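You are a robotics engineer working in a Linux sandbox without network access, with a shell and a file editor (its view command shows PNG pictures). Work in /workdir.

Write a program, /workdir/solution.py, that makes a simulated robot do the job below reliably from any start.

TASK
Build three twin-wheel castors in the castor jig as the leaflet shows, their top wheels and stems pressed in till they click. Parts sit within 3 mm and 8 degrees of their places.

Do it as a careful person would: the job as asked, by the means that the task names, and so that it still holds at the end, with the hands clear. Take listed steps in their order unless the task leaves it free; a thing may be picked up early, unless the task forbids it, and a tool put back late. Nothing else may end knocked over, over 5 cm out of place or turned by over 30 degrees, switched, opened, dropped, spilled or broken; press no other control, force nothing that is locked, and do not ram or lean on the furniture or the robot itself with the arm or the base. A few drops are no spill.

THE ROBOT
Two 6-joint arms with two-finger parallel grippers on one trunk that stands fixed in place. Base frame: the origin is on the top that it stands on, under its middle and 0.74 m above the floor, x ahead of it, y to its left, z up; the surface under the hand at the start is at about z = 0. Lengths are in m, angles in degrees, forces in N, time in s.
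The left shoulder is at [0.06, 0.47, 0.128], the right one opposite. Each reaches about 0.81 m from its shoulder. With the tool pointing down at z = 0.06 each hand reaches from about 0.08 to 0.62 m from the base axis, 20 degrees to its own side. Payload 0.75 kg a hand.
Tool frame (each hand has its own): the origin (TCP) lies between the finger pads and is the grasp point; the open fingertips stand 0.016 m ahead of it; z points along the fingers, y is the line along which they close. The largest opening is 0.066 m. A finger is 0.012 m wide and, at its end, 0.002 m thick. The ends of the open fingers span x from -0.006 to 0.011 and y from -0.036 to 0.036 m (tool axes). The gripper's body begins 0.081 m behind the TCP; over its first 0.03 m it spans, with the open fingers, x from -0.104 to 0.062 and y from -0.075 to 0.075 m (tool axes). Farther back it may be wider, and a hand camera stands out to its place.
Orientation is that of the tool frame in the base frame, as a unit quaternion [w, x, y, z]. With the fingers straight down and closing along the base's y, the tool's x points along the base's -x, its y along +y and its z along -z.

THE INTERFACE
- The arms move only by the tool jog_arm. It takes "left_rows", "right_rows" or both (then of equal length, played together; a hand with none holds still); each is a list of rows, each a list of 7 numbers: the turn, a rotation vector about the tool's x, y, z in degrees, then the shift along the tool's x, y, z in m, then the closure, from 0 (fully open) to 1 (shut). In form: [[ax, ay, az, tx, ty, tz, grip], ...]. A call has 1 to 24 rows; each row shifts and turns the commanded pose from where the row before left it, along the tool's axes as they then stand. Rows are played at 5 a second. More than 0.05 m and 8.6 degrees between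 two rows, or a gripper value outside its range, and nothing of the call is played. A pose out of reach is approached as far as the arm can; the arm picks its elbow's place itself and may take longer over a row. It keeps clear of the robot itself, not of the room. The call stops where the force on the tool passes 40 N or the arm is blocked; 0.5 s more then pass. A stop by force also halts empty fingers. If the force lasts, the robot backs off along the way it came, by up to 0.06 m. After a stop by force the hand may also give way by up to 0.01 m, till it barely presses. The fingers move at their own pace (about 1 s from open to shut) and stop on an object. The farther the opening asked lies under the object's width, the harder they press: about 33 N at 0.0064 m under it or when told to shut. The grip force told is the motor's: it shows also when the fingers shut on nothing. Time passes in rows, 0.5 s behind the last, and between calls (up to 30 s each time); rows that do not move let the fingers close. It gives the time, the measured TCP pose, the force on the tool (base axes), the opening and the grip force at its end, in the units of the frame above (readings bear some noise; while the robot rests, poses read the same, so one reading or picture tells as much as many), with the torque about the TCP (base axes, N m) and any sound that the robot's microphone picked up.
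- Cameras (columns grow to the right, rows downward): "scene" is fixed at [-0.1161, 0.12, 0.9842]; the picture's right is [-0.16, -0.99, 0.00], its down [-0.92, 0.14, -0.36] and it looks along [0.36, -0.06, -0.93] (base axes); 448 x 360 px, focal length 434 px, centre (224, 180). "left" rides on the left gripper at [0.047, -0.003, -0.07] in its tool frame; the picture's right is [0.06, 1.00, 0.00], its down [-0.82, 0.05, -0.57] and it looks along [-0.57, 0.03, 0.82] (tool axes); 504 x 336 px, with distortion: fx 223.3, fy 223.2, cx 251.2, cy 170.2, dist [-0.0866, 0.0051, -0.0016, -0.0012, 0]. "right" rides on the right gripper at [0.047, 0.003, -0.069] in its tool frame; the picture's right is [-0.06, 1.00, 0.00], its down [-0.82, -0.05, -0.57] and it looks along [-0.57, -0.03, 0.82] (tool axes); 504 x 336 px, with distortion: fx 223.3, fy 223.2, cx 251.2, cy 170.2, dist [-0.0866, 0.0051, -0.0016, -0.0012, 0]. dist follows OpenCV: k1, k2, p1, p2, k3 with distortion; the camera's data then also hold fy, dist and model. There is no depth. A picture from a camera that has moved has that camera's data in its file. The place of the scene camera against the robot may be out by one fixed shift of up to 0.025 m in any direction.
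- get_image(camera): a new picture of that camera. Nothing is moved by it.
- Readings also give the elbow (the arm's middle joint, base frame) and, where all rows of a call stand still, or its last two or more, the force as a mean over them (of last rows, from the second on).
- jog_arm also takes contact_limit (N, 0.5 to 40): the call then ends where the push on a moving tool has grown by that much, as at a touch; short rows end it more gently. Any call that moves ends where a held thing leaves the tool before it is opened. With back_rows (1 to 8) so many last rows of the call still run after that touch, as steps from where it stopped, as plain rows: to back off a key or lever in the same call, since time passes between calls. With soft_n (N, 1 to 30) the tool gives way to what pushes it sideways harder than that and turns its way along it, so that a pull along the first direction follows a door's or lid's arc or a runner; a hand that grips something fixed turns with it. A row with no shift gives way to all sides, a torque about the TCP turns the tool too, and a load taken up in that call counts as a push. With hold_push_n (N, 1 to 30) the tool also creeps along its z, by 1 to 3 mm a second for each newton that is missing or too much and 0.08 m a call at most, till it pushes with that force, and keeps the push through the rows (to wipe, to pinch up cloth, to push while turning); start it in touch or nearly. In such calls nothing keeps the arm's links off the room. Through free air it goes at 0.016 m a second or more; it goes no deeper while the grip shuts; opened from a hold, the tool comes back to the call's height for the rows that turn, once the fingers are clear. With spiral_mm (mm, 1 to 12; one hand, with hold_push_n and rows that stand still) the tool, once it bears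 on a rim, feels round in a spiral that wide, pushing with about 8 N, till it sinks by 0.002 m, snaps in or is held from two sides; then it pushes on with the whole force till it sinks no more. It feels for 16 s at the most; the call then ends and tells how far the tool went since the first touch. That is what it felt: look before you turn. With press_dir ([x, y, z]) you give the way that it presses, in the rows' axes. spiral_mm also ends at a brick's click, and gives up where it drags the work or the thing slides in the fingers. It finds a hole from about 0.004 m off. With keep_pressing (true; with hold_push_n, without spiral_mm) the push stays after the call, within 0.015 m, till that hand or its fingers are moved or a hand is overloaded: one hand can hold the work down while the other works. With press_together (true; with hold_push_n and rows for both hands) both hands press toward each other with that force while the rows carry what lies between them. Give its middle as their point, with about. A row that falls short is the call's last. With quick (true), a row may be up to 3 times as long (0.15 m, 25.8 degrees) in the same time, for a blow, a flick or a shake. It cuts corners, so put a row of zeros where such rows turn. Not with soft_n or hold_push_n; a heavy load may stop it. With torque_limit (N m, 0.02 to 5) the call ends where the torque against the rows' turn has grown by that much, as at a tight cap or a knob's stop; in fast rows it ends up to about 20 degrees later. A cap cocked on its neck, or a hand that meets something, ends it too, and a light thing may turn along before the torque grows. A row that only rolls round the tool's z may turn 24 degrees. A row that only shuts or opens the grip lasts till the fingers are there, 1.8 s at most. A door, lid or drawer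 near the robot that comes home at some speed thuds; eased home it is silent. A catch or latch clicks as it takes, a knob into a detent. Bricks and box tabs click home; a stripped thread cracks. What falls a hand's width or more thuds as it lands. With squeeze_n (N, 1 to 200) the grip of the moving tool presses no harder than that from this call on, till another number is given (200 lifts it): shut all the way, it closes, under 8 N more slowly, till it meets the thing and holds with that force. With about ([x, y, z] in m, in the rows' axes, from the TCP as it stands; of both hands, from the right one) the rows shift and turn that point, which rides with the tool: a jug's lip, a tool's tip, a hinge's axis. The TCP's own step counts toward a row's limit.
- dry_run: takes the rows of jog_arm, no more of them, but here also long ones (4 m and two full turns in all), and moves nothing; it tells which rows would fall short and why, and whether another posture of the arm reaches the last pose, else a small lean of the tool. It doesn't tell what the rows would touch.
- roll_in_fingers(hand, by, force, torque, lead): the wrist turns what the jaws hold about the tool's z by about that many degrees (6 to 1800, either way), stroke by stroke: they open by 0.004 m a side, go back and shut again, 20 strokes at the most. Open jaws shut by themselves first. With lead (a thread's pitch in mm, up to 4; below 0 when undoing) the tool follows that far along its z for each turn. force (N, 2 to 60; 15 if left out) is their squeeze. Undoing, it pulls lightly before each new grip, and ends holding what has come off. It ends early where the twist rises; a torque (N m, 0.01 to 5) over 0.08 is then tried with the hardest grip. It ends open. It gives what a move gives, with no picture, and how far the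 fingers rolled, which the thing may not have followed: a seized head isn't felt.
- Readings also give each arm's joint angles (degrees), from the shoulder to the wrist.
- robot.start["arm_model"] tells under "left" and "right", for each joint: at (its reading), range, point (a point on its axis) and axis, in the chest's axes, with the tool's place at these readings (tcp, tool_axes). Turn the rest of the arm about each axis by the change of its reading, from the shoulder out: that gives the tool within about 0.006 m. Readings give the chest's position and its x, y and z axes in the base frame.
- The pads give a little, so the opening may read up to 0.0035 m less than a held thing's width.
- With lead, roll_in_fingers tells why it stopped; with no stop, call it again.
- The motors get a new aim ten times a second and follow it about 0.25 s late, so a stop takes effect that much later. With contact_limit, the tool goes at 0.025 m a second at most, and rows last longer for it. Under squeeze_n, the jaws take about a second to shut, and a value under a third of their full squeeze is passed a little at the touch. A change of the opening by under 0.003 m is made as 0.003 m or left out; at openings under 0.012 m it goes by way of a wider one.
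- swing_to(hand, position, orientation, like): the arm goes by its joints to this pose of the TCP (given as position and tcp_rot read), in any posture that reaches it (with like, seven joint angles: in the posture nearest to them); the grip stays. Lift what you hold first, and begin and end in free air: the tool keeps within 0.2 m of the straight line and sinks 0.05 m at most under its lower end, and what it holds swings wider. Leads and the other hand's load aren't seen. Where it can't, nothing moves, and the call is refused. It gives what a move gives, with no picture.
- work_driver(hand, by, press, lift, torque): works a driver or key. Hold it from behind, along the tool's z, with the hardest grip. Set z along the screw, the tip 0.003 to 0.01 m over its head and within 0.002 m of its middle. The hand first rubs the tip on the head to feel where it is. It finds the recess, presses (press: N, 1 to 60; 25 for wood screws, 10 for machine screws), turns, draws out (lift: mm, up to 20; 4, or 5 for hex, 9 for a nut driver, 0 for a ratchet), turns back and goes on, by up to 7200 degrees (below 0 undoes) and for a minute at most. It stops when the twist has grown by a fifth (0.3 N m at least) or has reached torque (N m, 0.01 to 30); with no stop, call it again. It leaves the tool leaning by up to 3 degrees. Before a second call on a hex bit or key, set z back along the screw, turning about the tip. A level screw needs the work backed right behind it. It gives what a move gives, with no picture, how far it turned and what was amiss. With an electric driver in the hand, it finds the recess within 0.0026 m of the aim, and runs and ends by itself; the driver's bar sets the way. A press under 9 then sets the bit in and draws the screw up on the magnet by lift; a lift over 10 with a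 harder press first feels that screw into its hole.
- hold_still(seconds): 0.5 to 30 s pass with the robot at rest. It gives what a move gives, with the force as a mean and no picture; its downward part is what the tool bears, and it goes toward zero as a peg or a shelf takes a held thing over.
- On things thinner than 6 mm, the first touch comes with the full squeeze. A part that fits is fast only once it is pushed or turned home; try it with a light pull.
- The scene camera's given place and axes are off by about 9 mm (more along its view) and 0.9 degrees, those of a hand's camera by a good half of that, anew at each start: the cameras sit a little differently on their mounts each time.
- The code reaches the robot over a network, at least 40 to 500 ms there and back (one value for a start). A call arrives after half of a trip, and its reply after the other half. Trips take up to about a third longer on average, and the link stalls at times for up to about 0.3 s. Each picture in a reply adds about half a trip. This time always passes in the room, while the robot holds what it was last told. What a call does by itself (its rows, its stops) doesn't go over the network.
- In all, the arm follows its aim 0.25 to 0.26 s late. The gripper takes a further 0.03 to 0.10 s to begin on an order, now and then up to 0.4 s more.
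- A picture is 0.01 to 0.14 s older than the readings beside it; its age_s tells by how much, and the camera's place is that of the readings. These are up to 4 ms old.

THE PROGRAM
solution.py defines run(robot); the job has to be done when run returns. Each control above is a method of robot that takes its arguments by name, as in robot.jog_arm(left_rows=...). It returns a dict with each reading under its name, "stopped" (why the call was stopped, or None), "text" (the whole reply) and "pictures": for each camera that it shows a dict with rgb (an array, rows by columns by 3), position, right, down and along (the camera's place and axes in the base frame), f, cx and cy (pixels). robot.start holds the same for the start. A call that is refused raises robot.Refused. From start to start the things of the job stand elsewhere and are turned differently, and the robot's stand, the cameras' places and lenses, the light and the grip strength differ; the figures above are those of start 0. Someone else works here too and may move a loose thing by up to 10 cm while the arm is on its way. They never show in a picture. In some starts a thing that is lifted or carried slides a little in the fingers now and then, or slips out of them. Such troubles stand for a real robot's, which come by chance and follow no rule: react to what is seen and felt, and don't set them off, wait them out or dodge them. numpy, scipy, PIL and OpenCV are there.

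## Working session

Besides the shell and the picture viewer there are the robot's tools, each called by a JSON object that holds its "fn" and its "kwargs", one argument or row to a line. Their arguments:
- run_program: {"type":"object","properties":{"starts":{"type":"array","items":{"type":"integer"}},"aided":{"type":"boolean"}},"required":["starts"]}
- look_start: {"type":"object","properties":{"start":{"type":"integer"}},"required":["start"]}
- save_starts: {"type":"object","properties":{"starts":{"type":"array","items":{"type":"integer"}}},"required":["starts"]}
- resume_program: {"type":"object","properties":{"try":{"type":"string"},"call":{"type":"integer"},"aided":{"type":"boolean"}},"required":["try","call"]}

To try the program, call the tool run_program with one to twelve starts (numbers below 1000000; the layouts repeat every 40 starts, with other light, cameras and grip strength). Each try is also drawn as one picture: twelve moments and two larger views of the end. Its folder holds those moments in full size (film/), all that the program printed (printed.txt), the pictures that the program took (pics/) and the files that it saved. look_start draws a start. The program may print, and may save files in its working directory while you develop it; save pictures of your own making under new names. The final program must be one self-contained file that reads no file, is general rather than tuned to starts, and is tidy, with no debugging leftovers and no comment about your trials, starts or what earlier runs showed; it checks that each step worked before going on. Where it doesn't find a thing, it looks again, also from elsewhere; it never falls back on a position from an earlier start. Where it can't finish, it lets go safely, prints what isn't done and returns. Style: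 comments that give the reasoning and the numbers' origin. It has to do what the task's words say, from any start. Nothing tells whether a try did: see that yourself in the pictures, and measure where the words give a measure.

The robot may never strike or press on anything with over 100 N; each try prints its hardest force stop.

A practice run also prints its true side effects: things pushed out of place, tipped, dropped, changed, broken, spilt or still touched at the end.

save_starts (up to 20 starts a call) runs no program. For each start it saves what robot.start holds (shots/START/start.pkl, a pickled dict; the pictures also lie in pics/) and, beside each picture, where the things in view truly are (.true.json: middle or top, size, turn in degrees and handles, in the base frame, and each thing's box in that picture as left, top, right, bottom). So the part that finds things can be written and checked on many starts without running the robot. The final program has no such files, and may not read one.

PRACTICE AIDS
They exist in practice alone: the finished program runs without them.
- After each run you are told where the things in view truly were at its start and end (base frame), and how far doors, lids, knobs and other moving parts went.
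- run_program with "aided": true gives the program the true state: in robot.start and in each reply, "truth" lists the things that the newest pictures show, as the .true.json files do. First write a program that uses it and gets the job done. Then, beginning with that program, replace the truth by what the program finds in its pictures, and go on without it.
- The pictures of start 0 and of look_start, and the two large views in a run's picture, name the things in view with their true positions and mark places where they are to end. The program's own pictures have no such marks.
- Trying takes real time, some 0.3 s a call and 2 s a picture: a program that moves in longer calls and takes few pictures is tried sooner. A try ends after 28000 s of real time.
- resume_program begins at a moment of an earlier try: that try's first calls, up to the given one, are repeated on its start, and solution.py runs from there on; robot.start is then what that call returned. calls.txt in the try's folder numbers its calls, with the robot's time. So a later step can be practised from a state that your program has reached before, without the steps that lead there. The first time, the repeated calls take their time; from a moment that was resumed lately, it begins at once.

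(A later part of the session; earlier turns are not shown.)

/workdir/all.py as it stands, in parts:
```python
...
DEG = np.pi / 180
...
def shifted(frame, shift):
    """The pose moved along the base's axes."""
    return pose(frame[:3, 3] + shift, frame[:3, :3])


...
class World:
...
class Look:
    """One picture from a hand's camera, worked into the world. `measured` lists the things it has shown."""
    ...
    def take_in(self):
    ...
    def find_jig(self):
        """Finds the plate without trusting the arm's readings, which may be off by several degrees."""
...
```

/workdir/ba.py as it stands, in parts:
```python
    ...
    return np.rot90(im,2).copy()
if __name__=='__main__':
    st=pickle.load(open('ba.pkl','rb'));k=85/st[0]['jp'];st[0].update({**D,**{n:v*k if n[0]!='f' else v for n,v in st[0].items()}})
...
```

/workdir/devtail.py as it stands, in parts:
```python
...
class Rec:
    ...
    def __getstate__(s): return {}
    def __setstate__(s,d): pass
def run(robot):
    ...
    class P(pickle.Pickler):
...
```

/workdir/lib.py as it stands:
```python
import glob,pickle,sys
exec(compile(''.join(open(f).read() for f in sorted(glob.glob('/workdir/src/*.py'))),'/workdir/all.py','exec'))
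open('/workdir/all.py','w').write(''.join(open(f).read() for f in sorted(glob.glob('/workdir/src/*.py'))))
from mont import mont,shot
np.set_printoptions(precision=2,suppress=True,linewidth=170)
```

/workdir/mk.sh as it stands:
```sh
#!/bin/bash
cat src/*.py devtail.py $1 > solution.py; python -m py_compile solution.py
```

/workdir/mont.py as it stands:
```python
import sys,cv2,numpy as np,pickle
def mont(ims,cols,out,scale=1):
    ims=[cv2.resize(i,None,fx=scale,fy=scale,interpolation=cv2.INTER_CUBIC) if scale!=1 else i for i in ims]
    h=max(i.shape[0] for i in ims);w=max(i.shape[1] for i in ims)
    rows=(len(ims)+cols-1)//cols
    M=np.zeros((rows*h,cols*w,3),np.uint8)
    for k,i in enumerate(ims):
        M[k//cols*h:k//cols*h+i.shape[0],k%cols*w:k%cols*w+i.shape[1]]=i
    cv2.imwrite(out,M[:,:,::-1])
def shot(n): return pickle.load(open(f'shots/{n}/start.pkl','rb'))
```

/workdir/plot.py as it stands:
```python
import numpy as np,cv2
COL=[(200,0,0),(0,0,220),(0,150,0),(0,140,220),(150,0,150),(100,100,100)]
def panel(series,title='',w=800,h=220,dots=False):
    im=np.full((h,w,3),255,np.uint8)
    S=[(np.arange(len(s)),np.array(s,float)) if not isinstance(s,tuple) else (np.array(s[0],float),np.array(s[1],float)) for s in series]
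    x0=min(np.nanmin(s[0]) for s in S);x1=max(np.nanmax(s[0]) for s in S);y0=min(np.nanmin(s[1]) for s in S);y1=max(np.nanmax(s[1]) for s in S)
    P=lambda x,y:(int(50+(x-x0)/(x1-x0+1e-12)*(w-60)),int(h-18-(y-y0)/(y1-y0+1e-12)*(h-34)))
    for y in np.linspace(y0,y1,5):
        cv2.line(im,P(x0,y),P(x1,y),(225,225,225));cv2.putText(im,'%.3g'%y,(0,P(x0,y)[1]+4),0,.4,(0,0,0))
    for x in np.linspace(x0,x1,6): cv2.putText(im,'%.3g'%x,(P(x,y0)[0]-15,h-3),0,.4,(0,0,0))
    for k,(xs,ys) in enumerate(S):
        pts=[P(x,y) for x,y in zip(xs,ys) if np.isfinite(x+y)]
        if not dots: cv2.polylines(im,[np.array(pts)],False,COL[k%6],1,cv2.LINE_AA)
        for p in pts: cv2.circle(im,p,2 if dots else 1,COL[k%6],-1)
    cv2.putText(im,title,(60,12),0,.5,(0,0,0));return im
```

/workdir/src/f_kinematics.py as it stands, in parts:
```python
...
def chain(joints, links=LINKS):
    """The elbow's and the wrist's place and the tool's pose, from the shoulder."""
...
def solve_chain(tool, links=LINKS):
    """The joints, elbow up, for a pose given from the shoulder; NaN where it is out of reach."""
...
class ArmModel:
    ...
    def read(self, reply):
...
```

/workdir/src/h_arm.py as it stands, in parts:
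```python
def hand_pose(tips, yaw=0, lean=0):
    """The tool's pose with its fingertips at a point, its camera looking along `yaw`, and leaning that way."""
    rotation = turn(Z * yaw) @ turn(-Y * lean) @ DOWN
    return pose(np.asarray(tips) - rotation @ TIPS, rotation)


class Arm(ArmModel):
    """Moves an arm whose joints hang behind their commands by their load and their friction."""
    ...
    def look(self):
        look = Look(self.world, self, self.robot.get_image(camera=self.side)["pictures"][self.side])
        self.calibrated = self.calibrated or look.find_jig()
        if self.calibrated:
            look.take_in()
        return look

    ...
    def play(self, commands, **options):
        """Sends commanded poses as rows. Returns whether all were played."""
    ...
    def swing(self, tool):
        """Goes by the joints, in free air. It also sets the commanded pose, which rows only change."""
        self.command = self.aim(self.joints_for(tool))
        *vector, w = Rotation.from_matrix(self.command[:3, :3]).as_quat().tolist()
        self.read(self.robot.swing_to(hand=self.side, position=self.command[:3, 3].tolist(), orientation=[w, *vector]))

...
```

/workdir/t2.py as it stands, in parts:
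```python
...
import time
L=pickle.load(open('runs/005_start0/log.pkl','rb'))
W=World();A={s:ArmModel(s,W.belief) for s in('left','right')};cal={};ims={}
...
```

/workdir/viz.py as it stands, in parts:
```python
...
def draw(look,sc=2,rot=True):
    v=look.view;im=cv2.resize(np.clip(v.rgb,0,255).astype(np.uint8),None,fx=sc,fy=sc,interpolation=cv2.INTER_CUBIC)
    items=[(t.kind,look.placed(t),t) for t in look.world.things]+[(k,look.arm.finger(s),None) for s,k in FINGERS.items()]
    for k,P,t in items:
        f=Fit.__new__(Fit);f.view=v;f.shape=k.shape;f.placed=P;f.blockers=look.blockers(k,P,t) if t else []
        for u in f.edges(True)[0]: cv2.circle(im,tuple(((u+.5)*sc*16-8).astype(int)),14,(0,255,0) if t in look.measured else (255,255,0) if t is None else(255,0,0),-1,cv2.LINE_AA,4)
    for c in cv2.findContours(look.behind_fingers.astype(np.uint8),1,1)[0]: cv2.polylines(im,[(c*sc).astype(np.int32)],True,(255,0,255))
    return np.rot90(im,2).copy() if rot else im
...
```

```bash
cd /workdir; grep -v '^$' runs/009_start0/printed.txt | cut -c1-150 | head -190
```

```text
CHECKPOINT begun call 26
== axle wheel 1 left 0.005144907058203748 0 4.974188368183839 5.235987755982989
    steer [0.37 3.23 2.57] [ 0.38  0.17 -0.15] [0 0 0 0 0 0] [-1.4, 7.1, -2.2]
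    steer [ 1.04 -1.05  0.99] [-0.67  0.11  0.14] [ 0  1  0 -1 -1 -1] [-1.8, 5.4, 2.2]
    steer [-0.56  0.67  1.13] [-0.23  0.5  -0.17] [ 0  0  0 -1  1  1] [-1.6, 5.0, -2.3]
    steer [0.72 1.59 2.15] [ 0.13 -0.06  0.05] [0 0 0 0 0 0] [-0.1, 4.4, -1.3]
    steer [-0.7   1.03 -0.39] [ 0.16  0.36 -0.21] [ 0  1  0 -1 -1  1] [-2.2, 8.6, 1.1]
    steer [ 0.21 -2.58 -0.35] [-0.88  0.14  0.11] [ 0  0  0  1 -1 -1] [0.5, -0.4, -1.1]
    steer [ 0.17  0.39 -0.19] [ 0.03  0.19 -0.53] [0 0 0 1 1 1] [-1.0, 6.3, -1.4]
    steer [ 0.15 -0.17 -0.11] [-0.14  0.16 -0.12] [ 0  0  0 -1 -1 -1] [1.0, 1.6, -0.5]
grip axle wheel 0.0066 32.9
closed 40 True [-0.94  0.18  0.52  0.46  0.15 -0.18]
lifted 42 True [-0.95  0.18  0.53  0.5   0.16 -0.18]
above 44 True [-0.95  0.17  0.54  0.51  0.15 -0.18]
    steer [ 0.22  4.08 10.95] [ 0.12 -0.03  0.33] [0 0 0 0 0 0] [0.0, -1.2, -0.4]
    steer [0.4  0.1  1.83] [-0.28  0.2   0.28] [ 0  1  0 -1 -1  1] [-3.3, 5.3, 1.4]
entry 46 ['jig', 'axle wheel', 'bush', 'top wheel', 'axle wheel'] [-0.94  0.16  0.53  0.49  0.13 -0.17]
    steer [0.5  0.16 3.46] [-0.33  0.18  0.28] [ 0  1  0 -1 -1  1] [-3.3, 5.3, 1.4]
    steer [ 0.33 -0.71 -0.06] [-0.37  0.35 -0.24] [ 0  1  0 -1 -1  1] [-2.3, 5.9, 1.8]
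    steer [ 0.18 -0.42 -0.54] [-0.22  0.39  0.11] [ 0  0  0  1  1 -1] [3.4, -5.4, -1.3]
    steer [-0.13  0.38 -0.42] [-0.21  0.4  -0.15] [0 0 0 1 1 1] [3.6, -7.1, -1.9]
    steer [ 0.22 -1.23 -1.89] [-0.53  0.3   0.25] [ 0  0  0 -1 -1 -1] [1.3, -1.1, -1.2]
    steer [-0.39  0.5   0.87] [-0.31  0.45  0.01] [ 0 -1  0  1  1  1] [1.1, -4.9, -4.6]
    steer [0.49 0.2  0.17] [-0.32  0.19  0.  ] [ 0  1  0  1 -1 -1] [-5.2, 11.2, -0.1]
    steer [-0.33  1.63  0.55] [ 0.05  0.38 -0.09] [ 0  0  0 -1  1  1] [-3.7, 8.0, -2.7]
    steer [ 0.21 -1.7   0.39] [-0.73  0.15  0.25] [ 0  0  0 -1 -1 -1] [1.6, -1.7, -1.4]
    steer [ 0.79 -1.06  0.44] [-0.53  0.04  0.15] [0 0 0 1 1 1] [6.5, -11.9, -0.2]
    steer [ 0.52 -0.51  4.  ] [-0.47  0.14 -0.  ] [ 0  0  0 -1  1  1] [5.8, -12.4, -0.1]
  h 5.888244285589022
    steer [-0.23  0.1   4.  ] [-0.2   0.4  -0.42] [ 0  1  0 -1 -1  1] [-4.8, 8.7, 1.2]
  h 3.8294037902673153
    steer [ 1.39 -1.8   4.  ] [-0.53  0.05 -0.02] [ 0  1  0  1 -1 -1] [0.9, -1.0, 5.2]
  h 3.0426408271874394
    steer [ 0.55 -1.43  4.  ] [-0.42  0.25 -0.03] [ 0  1  0 -1  1 -1] [-1.4, 2.5, 5.7]
  h 0.2173557736404215
    steer [-0.25  0.08  4.  ] [ 0.01  0.55 -0.03] [ 0  1  0  1  1 -1] [-5.2, 8.9, 2.6]
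  h -0.07458800229465448
    steer [ 0.1  -0.98  4.  ] [0.1  0.48 0.39] [ 0  1  0  1 -1 -1] [-7.1, 14.7, 5.8]
  h 0.1494338793918866
down 63 2.0308151941150103 [-8.63  1.09  4.    2.26  9.94 -0.2 ]
released 67 True [-0.13  1.15  5.26 -7.68 -7.82 -0.  ]
CHECKPOINT axl call 67
== bush 1 left 0.09131094263508817 0 4.974188368183839 5.497787143782138
    steer [ 0.73 -2.27  4.46] [-0.07  0.25 -0.1 ] [0 0 0 0 0 0] [0.3, -4.7, -1.7]
    steer [-0.2   0.28  0.28] [-0.01  0.35  0.2 ] [ 0  1  1 -1 -1 -1] [0.3, -1.7, 3.1]
    steer [-0.82  1.4   3.25] [0.29 0.19 0.17] [0 0 0 0 0 0] [-0.3, 3.5, -1.6]
    steer [-0.1  -1.53  0.76] [-0.26  0.04  0.14] [ 0  1  0  1 -1  1] [-0.7, 5.0, 2.1]
    steer [0.88 0.11 0.06] [ 0.18 -0.15 -0.1 ] [0 1 0 1 1 1] [-0.6, 3.4, 0.3]
    steer [-1.22  0.56  0.25] [ 0.37  0.29 -0.42] [ 0  0  0 -1  1  1] [-0.6, 1.2, -3.1]
    steer [0.25 0.97 0.39] [ 0.41 -0.04 -0.09] [ 0  0  0  1 -1 -1] [0.1, -0.1, -1.5]
    steer [-0.21 -1.08  0.39] [-0.1   0.06  0.22] [ 0  0  0 -1 -1 -1] [0.6, 2.9, -0.8]
    steer [-0.37  0.33  0.57] [0.31 0.03 0.07] [0 0 0 1 1 1] [0.0, 0.1, -1.0]
    steer [-0.39  0.31  0.65] [ 0.22  0.1  -0.1 ] [ 0  0  0  1 -1  1] [-0.7, 1.5, -1.5]
    steer [ 1.05 -0.31  0.48] [ 0.2  -0.32 -0.09] [ 0  0  0  1 -1 -1] [0.2, 0.0, -1.3]
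    steer [-0.4   1.45  0.63] [0.7  0.16 0.17] [ 0  0  0 -1  1  1] [-0.3, 1.6, -1.0]
grip bush 0.0126 33.0
closed 84 True [ 1.43 -0.12 -1.1  -0.13 -0.    0.52]
lifted 86 True [ 1.51 -0.19 -1.31 -0.33  0.24  0.52]
above 88 True [ 0.23 -0.24  2.4  -1.16  0.28  0.48]
    steer [ 2.6   1.59 12.73] [1.52 2.6  0.28] [0 0 0 0 0 0] [-0.7, 1.7, -2.1]
    steer [-0.92  0.35 -0.29] [-0.02  0.32 -0.01] [-1 -1  1  1 -1 -1] [7.1, -13.3, -1.2]
entry 90 ['jig', 'leaflet', 'axle wheel', 'bush', 'top wheel', 'axle wheel', 'bush'] [ 0.05 -0.22  2.66 -1.02  0.17  0.48]
    steer [-0.94  0.83  2.78] [0.94 0.34 0.11] [-1 -1  1  1 -1 -1] [7.1, -13.3, -1.2]
    steer [-0.16  0.36 -0.16] [-0.02 -0.27 -0.19] [ 0 -1  1  1 -1 -1] [6.8, -12.9, -1.0]
    steer [-0.13  0.4  -0.14] [ 0.06 -0.3   0.08] [ 0  0  0  1 -1 -1] [0.1, -0.3, -1.0]
    steer [-0.03  0.4  -0.04] [ 0.06 -0.3   0.08] [ 0  0  0 -1 -1  1] [-1.8, 2.1, -0.5]
    steer [-0.49  0.18  0.03] [ 0.02 -0.15 -0.14] [ 0  0  0 -1 -1  1] [-3.8, 5.7, -2.9]
    steer [ 0.92 -1.9   0.71] [-0.51 -0.43  0.29] [ 0  0  0  1 -1 -1] [0.1, -3.6, -0.2]
    steer [-1.43  1.27 -0.24] [ 0.29 -0.01  0.13] [ 0  0  0 -1  1  1] [0.3, 0.2, -1.6]
    steer [-0.14  1.29  0.09] [ 0.32 -0.28  0.01] [ 0  0  0  1 -1 -1] [-2.0, 4.7, -1.7]
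    steer [-0.26  0.25  0.25] [-0.06 -0.24  0.22] [ 0  0  0 -1 -1 -1] [-2.3, 5.7, -2.1]
    steer [-0.26  0.25  4.  ] [-0.06 -0.24  0.22] [ 0  0  0 -1 -1 -1] [-2.3, 5.7, -2.1]
  h 27.512734303495915
    steer [ 1.23 -2.25  4.  ] [-0.39 -0.49  0.04] [ 0  1  0  1 -1  1] [0.3, -0.5, 4.0]
  h 24.561337321239215
    steer [-0.33  0.55  4.  ] [ 0.42 -0.07 -0.13] [ 0  1  0 -1  1  1] [-3.6, 8.3, 2.6]
  h 24.38133684712477
    steer [ 0.4 -0.4  4. ] [ 0.28 -0.39 -0.01] [ 0  1  0  1 -1 -1] [-4.4, 10.9, 8.5]
  h 24.28094277397013
down 103 24.757312908788688 [-0.06 -0.17  2.84 -0.86  0.27  0.47]
released 107 True [-0.18 -0.28 -0.04  0.02 -0.02 -0.  ]
CHECKPOINT bus call 107
== yoke 1 left 0.4439116707230085 0 0 0
    steer [-0.66  2.08  4.36] [0.02 0.35 0.1 ] [0 0 0 0 0 0] [-3.7, 1.5, -2.3]
    steer [-0.45  0.35 -0.34] [-0.31  0.63 -0.04] [ 0  1  0 -1 -1  1] [-3.0, 1.0, 2.4]
    steer [2.86 0.02 3.04] [-0.06 -0.14 -0.12] [0 0 0 0 0 0] [7.2, -1.8, -2.7]
    steer [1.96 0.13 0.93] [-0.09 -0.25  0.09] [ 0  1  1 -1 -1 -1] [1.3, 0.2, 4.4]
    steer [-1.93 -0.69 -0.17] [-0.27  0.83 -0.36] [ 0  1  0 -1  1  1] [-5.9, 1.6, 0.7]
    steer [ 0.32  0.61 -0.17] [0.11 0.3  0.09] [ 0  0  0  1 -1 -1] [-1.1, 2.3, -2.1]
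    steer [-0.84  0.72 -0.44] [ 0.15  0.52 -0.02] [ 0  0  0 -1  1  1] [-2.2, 0.0, -2.7]
    steer [ 0.87 -0.7  -0.15] [-0.27  0.14 -0.48] [ 0  0  0 -1 -1  1] [1.2, 1.0, -2.2]
    steer [-0.12 -0.68  0.2 ] [-0.21  0.47 -0.25] [ 0  0  0  1  1 -1] [0.9, 0.3, -3.1]
    steer [-1.18  1.07  0.21] [0.31 0.72 0.23] [ 0  0  0  1 -1 -1] [-5.1, 1.0, -2.9]
    steer [0.78 0.83 0.33] [0.21 0.16 0.11] [ 0  0  0 -1 -1  1] [0.6, -0.2, -2.2]
    steer [-0.09 -0.64  0.42] [-0.1   0.45 -0.24] [ 0  0  0 -1  1  1] [-0.4, -0.9, -1.5]
grip yoke 0.0543 32.8
closed 124 True [-1.04  0.01 -0.44  0.06 -0.29  0.63]
lifted 126 True [-1.04  0.02 -0.45  0.08 -0.3   0.67]
above 128 True [-1.05  0.02 -0.44  0.08 -0.31  0.68]
    steer [-0.61  1.89 11.53] [ 0.97 -1.51  0.39] [0 0 0 0 0 0] [-0.5, 1.2, -1.0]
    steer [0.29 0.18 1.59] [ 0.52  0.23 -0.19] [ 1  1  0 -1 -1  1] [-1.4, -0.8, 3.2]
entry 130 ['jig', 'leaflet', 'top wheel', 'axle wheel', 'yoke', 'yoke', 'top wheel', 'axle wheel'] [-1.06  0.02 -0.42  0.08 -0.31  0.68]
    steer [0.36 0.07 3.51] [ 0.49  0.18 -0.11] [ 1  1  0 -1 -1  1] [-1.4, -0.8, 3.2]
    steer [ 0.39 -0.91  1.07] [-0.24  0.21  0.26] [ 0 -1  1 -1 -1 -1] [7.6, -12.8, -0.9]
    steer [-1.02  1.47 -0.11] [ 0.5   0.41 -0.28] [0 1 0 1 1 1] [-5.0, 8.8, -0.7]
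    steer [-0.17  0.14  0.28] [ 0.14  0.31 -0.07] [ 0  0  0  1 -1 -1] [-0.9, 1.5, -2.6]
    steer [-0.17  0.14  4.  ] [ 0.14  0.31 -0.07] [ 0  0  0  1 -1 -1] [-0.9, 1.5, -2.6]
  h 24.089193068442462
    steer [ 0.22 -0.04  4.  ] [ 0.36  0.32 -0.07] [ 0  1  0  1 -1 -1] [-4.3, 8.7, -0.2]
  h 20.667540705980745
    steer [-0.72  0.02  4.  ] [0.23 0.57 0.11] [ 0 -1  1 -1 -1 -1] [6.1, -12.3, -0.2]
  h 16.44807171722369
    steer [ 0.23 -2.19  4.  ] [-0.08  0.32 -0.27] [ 0  1  0  1 -1  1] [-2.4, 2.3, 2.5]
  h 11.338290584646415
    steer [0.26 2.31 4.  ] [ 0.36 -0.   -0.13] [ 0 -1  1  1 -1 -1] [6.3, -12.2, -1.5]
  h 8.617241484480633
    steer [0.99 0.39 4.  ] [ 0.02 -0.12 -0.16] [ 0  1  0 -1 -1  1] [0.9, -0.8, 2.7]
  h 4.444112103112269
    steer [-0.76 -0.65  4.  ] [-0.15  0.74  0.31] [ 0  1  0 -1 -1 -1] [-0.6, 1.8, 2.0]
  h 1.3851414623386529
    steer [0.18 0.72 4.  ] [ 0.45  0.6  -0.09] [ 0  1  0  1 -1  1] [-4.4, 9.4, 2.4]
  h 1.9635943831582818
    steer [ 0.23 -0.18  4.  ] [-0.71  0.15  0.05] [ 0 -1  1 -1 -1 -1] [6.7, -11.3, 1.4]
  h 1.8739000159111312
down 143 2.035909758651075 [-1.07  0.01 -0.42  0.04 -0.29  0.67]
released 147 True [ 0.67  0.77 -0.07  0.14  0.12 -0.1 ]
CHECKPOINT yok call 147
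== top wheel 1 right 0.3692274098373276 0 1.3089969389957472 1.0471975511965976
    steer [ 2.23 -0.05  6.33] [ 0.   -0.13  0.2 ] [0 0 0 0 0 0] [-0.1, 5.0, -0.8]
    steer [ 0.77 -0.27  2.45] [-0.6   0.39  0.08] [ 0  1  0  1 -1 -1] [-0.3, -1.1, 2.9]
    steer [ 1.78 -0.56  3.94] [-0.27 -0.09 -0.06] [0 0 0 0 0 0] [0.4, 1.7, -2.6]
    steer [-0.14 -0.91  0.6 ] [-0.63  0.32  0.16] [ 0  1  0  1 -1 -1] [-0.7, -4.1, 3.0]
    steer [ 0.08 -0.36  0.33] [-0.48  0.3   0.07] [ 0  0  0  1 -1  1] [1.6, 2.2, -2.2]
    steer [ 0.09 -0.23  0.44] [-0.39  0.37  0.06] [ 0  0  0  1 -1  1] [1.2, 1.1, -3.2]
grip top wheel 0.0489 33.5
closed 158 True [-0.77  0.04 -0.47  0.11  1.06  0.03]
lifted 160 True [-0.75 -0.   -0.53 -0.11  1.09  0.05]
above 162 True [-0.73  0.03 -0.67 -0.05  1.12  0.06]
    steer [ 1.63  0.56 12.07] [ 3.2  -0.61 -1.72] [0 0 0 0 0 0] [-4.4, -7.0, -2.9]
    steer [ 0.97 -0.09  0.57] [ 0.12 -0.23 -0.14] [ 1  1 -1 -1  1 -1] [-8.1, -17.4, -3.2]
entry 164 ['jig', 'leaflet', 'axle wheel', 'yoke', 'yoke', 'top wheel', 'top wheel', 'yoke'] [-0.73  0.04 -0.76 -0.04  1.17  0.06]
    steer [ 0.83 -0.67  2.8 ] [ 0.25 -0.35 -0.12] [ 1  1 -1 -1  1 -1] [-8.1, -17.4, -3.2]
    steer [-0.04  0.62 -1.01] [0.09 0.11 0.17] [ 0  1  0  1 -1 -1] [-3.7, -5.0, -0.1]
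    steer [ 0.33 -0.55  0.26] [-0.1  -0.02  0.19] [ 0 -1  0 -1  1  1] [10.1, 17.9, -0.7]
    steer [-0.04 -0.07 -0.5 ] [0.09 0.1  0.01] [ 0  0  0  1 -1  1] [7.1, 12.8, 0.3]
CHECKPOINT snap call 167
    steer [-0.04 -0.07  4.  ] [0.09 0.1  0.01] [ 0  0  0  1 -1  1] [7.1, 12.8, 0.3]
  h 8.490379376151157
    steer [-0.75  0.65  4.  ] [-0.04  0.3  -0.27] [ 0  1  0  1 -1  1] [-2.3, -5.6, 1.8]
  h 5.127783845343604
    steer [ 0.37 -0.22  4.  ] [-0.42  0.05 -0.25] [ 0  1  0 -1 -1 -1] [-0.4, 1.4, 3.4]
  h 1.0643614659651135
    steer [ 0.1  -1.02  4.  ] [-1.02  0.35  0.06] [ 0  1  0  1 -1 -1] [-6.4, -11.4, 0.5]
  h 0.6591094078732124
    steer [0.23 1.52 4.  ] [0.45 0.19 0.08] [ 0 -1  1  1 -1  1] [9.1, 18.4, 2.1]
  h 0.6959040321885268
down 173 0.68564746660036 [-0.76  0.04 -0.82 -0.01  1.29  0.07]
press [  0.83  -0.3   -0.43  -0.3   -0.06 -14.87] [-4.1, -8.8, 5.5] []
press [  1.52   0.94  -0.5    0.02  -0.25 -14.94] [2.9, 4.8, 12.1] []
press [  1.53   0.48  -1.03   0.02  -0.25 -14.95] [3.5, 5.4, 15.6] []
press [  1.78   0.59  -1.19   0.26  -0.36 -14.96] [1.1, 1.7, 17.7] []
press [  1.9    1.15  -2.05   0.25  -0.36 -14.96] [1.9, 0.1, 19.3] ['heard: snap']
press [  2.04   0.69  -2.55   0.49  -0.45 -15.24] [-0.2, -0.8, 24.0] []
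press [  2.45   1.39  -4.55   0.89  -0.58 -15.27] [0.2, 0.9, 25.8] []
pressed 181 -3.7357171793819255 [-2.7   0.36  0.57  2.31  4.87  0.09]
released 185 True [ 0.65 -0.15 -0.01  0.06  0.   -0.  ]
CHECKPOINT top call 185
```

```bash
cd /workdir && cat >> viz.py <<'E'
import lib,io,zlib,os
def loads(b):
    class U(pickle.Unpickler):
        def persistent_load(s,k):
            if k=='Rec': return type('Rec',(),{'__setstate__':lambda s,d:None})
            return getattr(lib,k[:-6]).shape if k.endswith('.shape') else getattr(lib,k)
    return U(io.BytesIO(zlib.decompress(b))).load()
_logs={}
def rundir(run): return run if '/' in run else sorted(glob.glob(f'/workdir/runs/{run}*'))[0]
def getlog(run):
    if run not in _logs: _logs[run]=pickle.load(open(rundir(run)+'/log.pkl','rb'))
    return _logs[run]
def picture(run,n):
    p=dict(list(getlog(run)[n][2]['pictures'].values())[0]);p['rgb']=cv2.imdecode(p['rgb'],1);return p
def looks(run): return [n for n,e in enumerate(getlog(run)) if e[0]=='get_image']
def relook(run,n,take=True):
    arm=loads(open(rundir(run)+'/look_%04d.bin'%n,'rb').read());lk=Look(arm.world,arm,picture(run,n))
    if take:
        arm.calibrated=arm.calibrated or lk.find_jig()
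        if arm.calibrated: lk.take_in()
    return lk
def label(im,t): cv2.putText(im,str(t),(4,18),0,.6,(255,255,0),2);return im
def near(run,n,dots=True,box=(130,10,380,200),sc=2):
    lk=relook(run,n);x0,y0,x1,y1=box
    im=draw(lk,sc,False) if dots else cv2.resize(np.clip(lk.view.rgb,0,255).astype(np.uint8),None,fx=sc,fy=sc,interpolation=cv2.INTER_CUBIC)
    return label(np.rot90(im[y0*sc:y1*sc,x0*sc:x1*sc],2).copy(),n)
if __name__=='__main__':
    run=sys.argv[1];ims=[]
    for a in sys.argv[2:]:
        ims.append(label(draw(relook(run,int(a[1:])),1),a) if a[0]=='f' else label(np.rot90(picture(run,int(a[1:]))['rgb'],2).copy(),a) if a[0]=='r' else near(run,abs(int(a)),a[0]!='-'))
    mont(ims,min(3,len(ims)),'/workdir/v/a.png')
E
python viz.py 009 46 -63 67 -67 84 88 -103 130 -181
```

```text
(no output)
```

View /workdir/v/a.png

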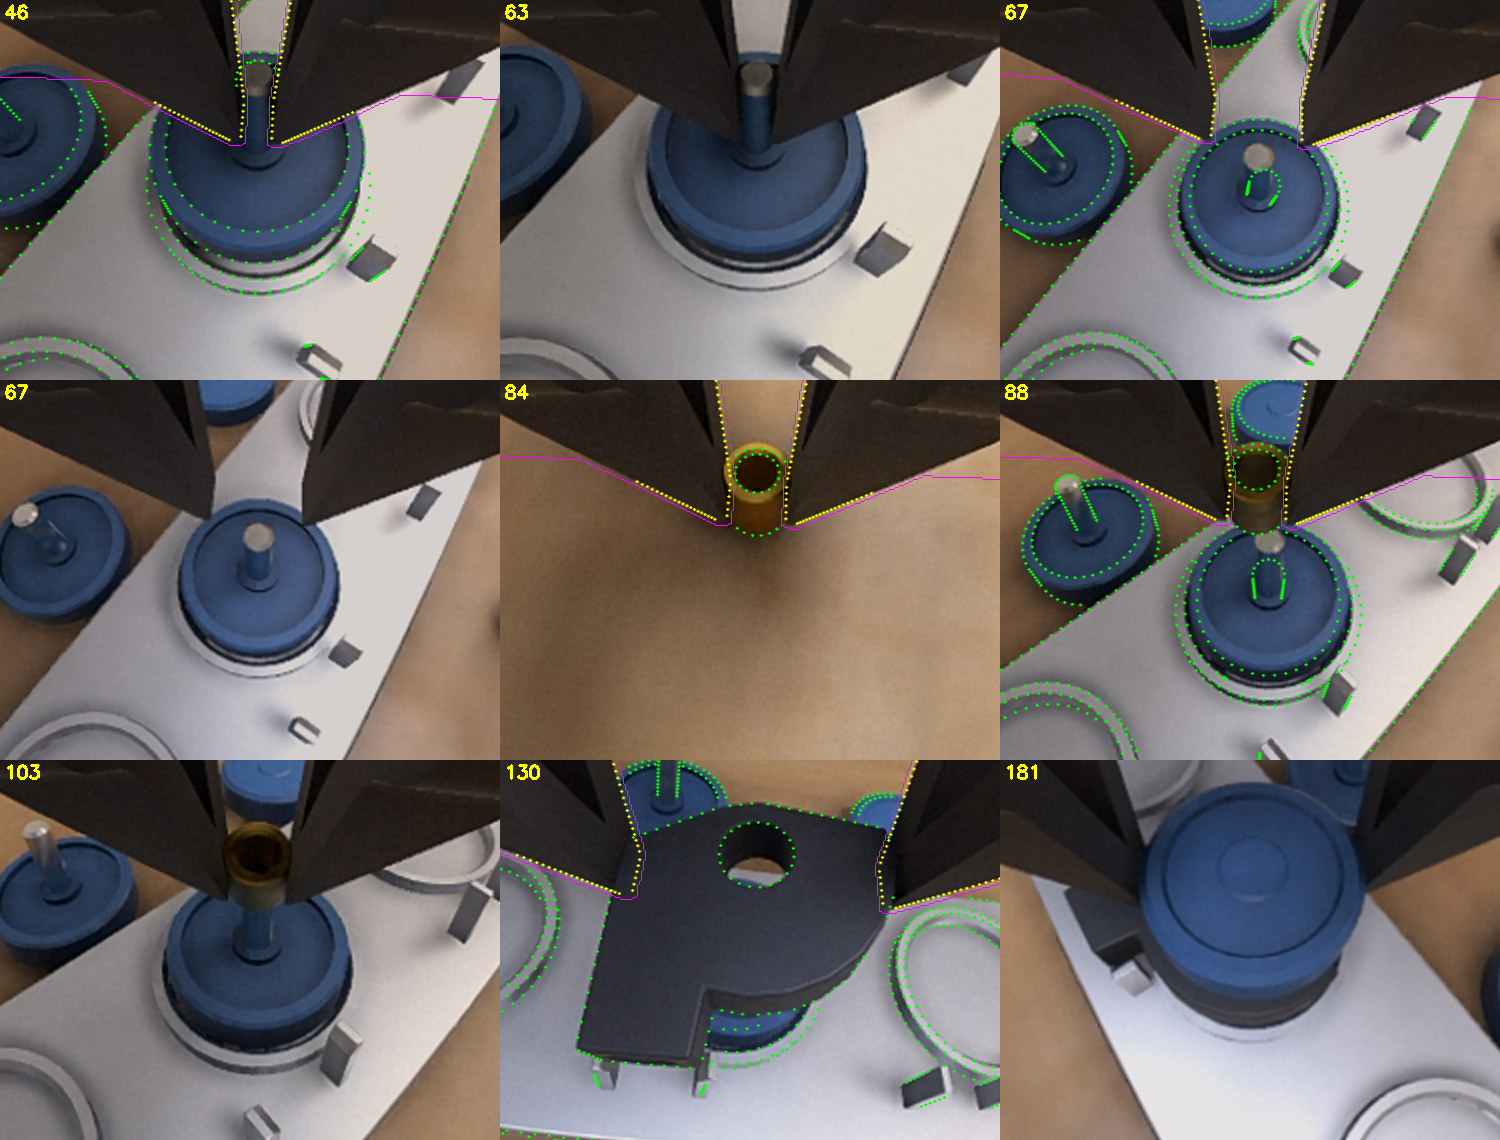

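```bash
cd /workdir && cat > e2.py <<'E'
def main(robot):
    W=World();a=Arm(robot,'left',W);M=[]
    T=hand_pose([.25,.03,.15],-60*DEG)
    def ramp(tag,dq,n,rows=1,pre=1.0):
        a.swing(T);q=solve_chain(shifted(a.command,-a.shoulder));dq=np.array(dq)*DEG
        q=q+np.sign(dq)*pre*DEG;a.play([shifted(chain(q)[2],a.shoulder)]*3);Q=[a.joints-q]
        for k in range(n):
            a.play([shifted(chain(q+dq*(i+1)/rows)[2],a.shoulder) for i in range(rows)]+[shifted(chain(q+dq)[2],a.shoulder)]);q=q+dq;Q.append(a.joints-q)
        d=np.diff(Q,axis=0)/DEG;print(tag,dq/DEG,rows,'sd',d.std(0),'lag',np.mean(Q,0)/DEG,'sd lag',np.std(Q,0)/DEG);M.append((tag,dq,np.array(Q)))
    for s in(.05,.1,.2,.4,.8): ramp('j4',[0,0,0,0,s,0],14)
    for s in(.2,.8): ramp('j5',[0,0,0,0,0,s],14)
    ramp('j4',[0,0,0,0,.4,0],14,8)
    ramp('j3',[0,0,0,.15,0,0],14)
    for s in(.1,.4): ramp('j1',[0,s,0,0,0,0],14,pre=1.5)
    pickle.dump(M,open('m.pkl','wb'))
E
./mk.sh e2.py
```

```text
(no output)
```

{"fn": "run_program", "kwargs": {
  "starts": [0]
}}

```text
start 0: the program ran to its end; ended at 200 s after 176 calls; force stops 0; side effects: none; picture: runs/010_start0/film.png
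truly, at the start (base frame, m): axle wheel middle [0.135, 0.007, 0.021], turned -167.0 degrees; brass bush middle [0.218, -0.043, 0.008], turned 101.0 degrees; castor yoke middle [0.349, 0.171, 0.008], turned -78.0 degrees; axle wheel middle [0.373, 0.031, 0.021], turned -169.0 degrees; brass bush middle [0.14, 0.089, 0.008], turned 93.0 degrees; castor yoke middle [0.401, 0.266, 0.008], turned -125.0 degrees; axle wheel middle [0.245, 0.323, 0.021], turned 21.0 degrees; brass bush middle [0.217, 0.266, 0.008], turned 86.0 degrees; castor yoke middle [0.352, 0.425, 0.008], turned -111.0 degrees; snap wheel middle [0.374, -0.074, 0.008], turned 71.0 degrees; castor stem middle [0.237, -0.215, 0.021], turned -90.0 degrees; snap wheel middle [0.102, -0.23, 0.008], turned 166.0 degrees; castor stem middle [0.237, -0.261, 0.021], turned -90.0 degrees; snap wheel middle [0.351, -0.219, 0.008], turned -122.0 degrees; castor stem middle [0.237, -0.306, 0.021], turned -90.0 degrees; leaflet middle [0.586, 0.045, 0.133], turned -86.0 degrees
truly, at the end (base frame, m): axle wheel middle [0.135, 0.007, 0.021], turned -167.0 degrees; brass bush middle [0.218, -0.043, 0.008], turned 101.0 degrees; castor yoke middle [0.349, 0.171, 0.008], turned -78.0 degrees; axle wheel middle [0.373, 0.031, 0.021], turned -169.0 degrees; brass bush middle [0.14, 0.089, 0.008], turned 93.0 degrees; castor yoke middle [0.401, 0.266, 0.008], turned -125.0 degrees; axle wheel middle [0.245, 0.323, 0.021], turned 21.0 degrees; brass bush middle [0.217, 0.266, 0.008], turned 86.0 degrees; castor yoke middle [0.352, 0.425, 0.008], turned -111.0 degrees; snap wheel middle [0.374, -0.074, 0.008], turned 71.0 degrees; castor stem middle [0.237, -0.215, 0.021], turned -90.0 degrees; snap wheel middle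 [0.102, -0.23, 0.008], turned 166.0 degrees; castor stem middle [0.237, -0.261, 0.021], turned -90.0 degrees; snap wheel middle [0.351, -0.219, 0.008], turned -122.0 degrees; castor stem middle [0.237, -0.306, 0.021], turned -90.0 degrees; leaflet middle [0.586, 0.045, 0.133], turned -86.0 degrees
j4 [0.   0.   0.   0.   0.05 0.  ] 1 sd [0.01 0.03 0.05 0.04 0.17 0.01] lag [ 0.    0.7   0.71 -0.05 -0.24  0.01] sd lag [0.01 0.05 0.05 0.03 0.2  0.01]
j4 [0.  0.  0.  0.  0.1 0. ] 1 sd [0.01 0.02 0.03 0.03 0.12 0.02] lag [-0.02  0.76  0.61 -0.12 -0.18 -0.02] sd lag [0.01 0.03 0.04 0.04 0.13 0.01]
j4 [0.  0.  0.  0.  0.2 0. ] 1 sd [0.02 0.05 0.1  0.05 0.27 0.02] lag [ 0.01  0.78  0.83 -0.11 -0.33  0.02] sd lag [0.02 0.04 0.07 0.08 0.19 0.02]
j4 [0.  0.  0.  0.  0.4 0. ] 1 sd [0.02 0.07 0.11 0.04 0.31 0.05] lag [ 0.01  0.78  0.71 -0.06 -0.18  0.03] sd lag [0.02 0.06 0.14 0.04 0.19 0.03]
j4 [0.  0.  0.  0.  0.8 0. ] 1 sd [0.03 0.04 0.08 0.05 0.32 0.04] lag [-0.    0.81  0.67 -0.02 -0.27  0.03] sd lag [0.03 0.03 0.05 0.05 0.2  0.04]
j5 [0.  0.  0.  0.  0.  0.2] 1 sd [0.02 0.05 0.09 0.07 0.16 0.21] lag [-0.03  0.84  0.63  0.04 -0.01 -0.37] sd lag [0.02 0.05 0.1  0.06 0.13 0.15]
j5 [0.  0.  0.  0.  0.  0.8] 1 sd [0.04 0.05 0.09 0.1  0.18 0.19] lag [-0.02  0.81  0.64 -0.03 -0.11 -0.19] sd lag [0.02 0.05 0.07 0.07 0.15 0.15]
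j4 [0.  0.  0.  0.  0.4 0. ] 8 sd [0.02 0.04 0.09 0.08 0.27 0.11] lag [-0.08  0.81  0.95  0.13 -0.26 -0.05] sd lag [0.09 0.07 0.25 0.16 0.18 0.25]
j3 [0.   0.   0.   0.15 0.   0.  ] 1 sd [0.03 0.07 0.09 0.21 0.13 0.05] lag [-0.19  0.72  0.7  -0.22  0.05 -0.25] sd lag [0.03 0.05 0.12 0.18 0.11 0.07]
j1 [0.  0.1 0.  0.  0.  0. ] 1 sd [0.03 0.12 0.11 0.05 0.21 0.03] lag [-0.14  0.42  0.61 -0.07 -0.15 -0.13] sd lag [0.03 0.11 0.08 0.05 0.17 0.03]
j1 [0.  0.4 0.  0.  0.  0. ] 1 sd [0.03 0.25 0.1  0.09 0.38 0.05] lag [-0.1   0.33  0.72 -0.05 -0.1  -0.06] sd lag [0.02 0.17 0.15 0.06 0.24 0.04]
```

```bash
cd /workdir && python - <<'E'
from lib import *
from plot import panel
M=pickle.load(open('runs/010_start0/m.pkl','rb'));P=[]
for tag,dq,Q in M:
    j=int(tag[1]);k=np.arange(len(Q))
    P.append(panel([Q[:,j]/DEG,Q[:,3 if j==4 else 4]/DEG],f'{tag} step {dq[j]/DEG:.2f} lag (blue), other wrist (red)',500,200))
P.append(P[-1]*0)
cv2.imwrite('v/a.png',np.vstack([np.hstack(P[i:i+3]) for i in range(0,12,3)]))
for i in(0,1,2): print(np.diff(M[i][2][:,4]+M[i][2][:,2]+M[i][2][:,1])/DEG+M[i][1][4]/DEG)
L=pickle.load(open('runs/010_start0/log.pkl','rb'))
print([ (e[2]['left_joint angles'][5],e[2]['left_torque'][:2],e[2]['left_wrist_force']) for e in L[2:17]])
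E
```

```text
[ 0.    0.    0.    0.09  0.   -0.    0.    0.64  0.09  0.   -0.    0.    0.    0.  ]
[-0.    0.25  0.    0.    0.25 -0.09  0.    0.    0.25  0.    0.25  0.    0.16  0.  ]
[ 0.09  0.64 -0.    0.25 -0.    0.25  0.41  0.    0.34  0.41 -0.09  0.25 -0.    0.89]
[(89.4, [-0.14, 0.03], [0.6, 0.1, 0.2]), (89.4, [-0.12, 0.03], [-0.7, 0.5, 0.6]), (89.4, [-0.1, 0.02], [-0.8, 0.8, 0.5]), (89.4, [-0.12, 0.04], [-0.5, 0.6, 0.5]), (89.4, [0.03, 0.12], [1.5, -4.1, 2.4]), (89.4, [-0.01, 0.05], [1.2, -4.2, 3.3]), (89.4, [-0.06, -0.11], [0.7, -1.5, 0.3]), (89.4, [-0.04, -0.09], [0.3, -2.3, 2.5]), (90.0, [-0.14, 0.05], [-2.6, 6.6, -2.3]), (90.1, [-0.13, 0.02], [-2.5, 4.3, -1.5]), (90.1, [-0.05, 0.08], [-2.1, 5.9, -2.5]), (90.1, [-0.02, 0.11], [-2.4, 5.2, -0.5]), (90.1, [-0.12, 0.07], [-1.3, 2.1, -1.6]), (90.1, [-0.14, 0.04], [-0.6, 1.4, -1.5]), (90.1, [-0.14, 0.03], [-2.8, 1.8, -0.9])]
```

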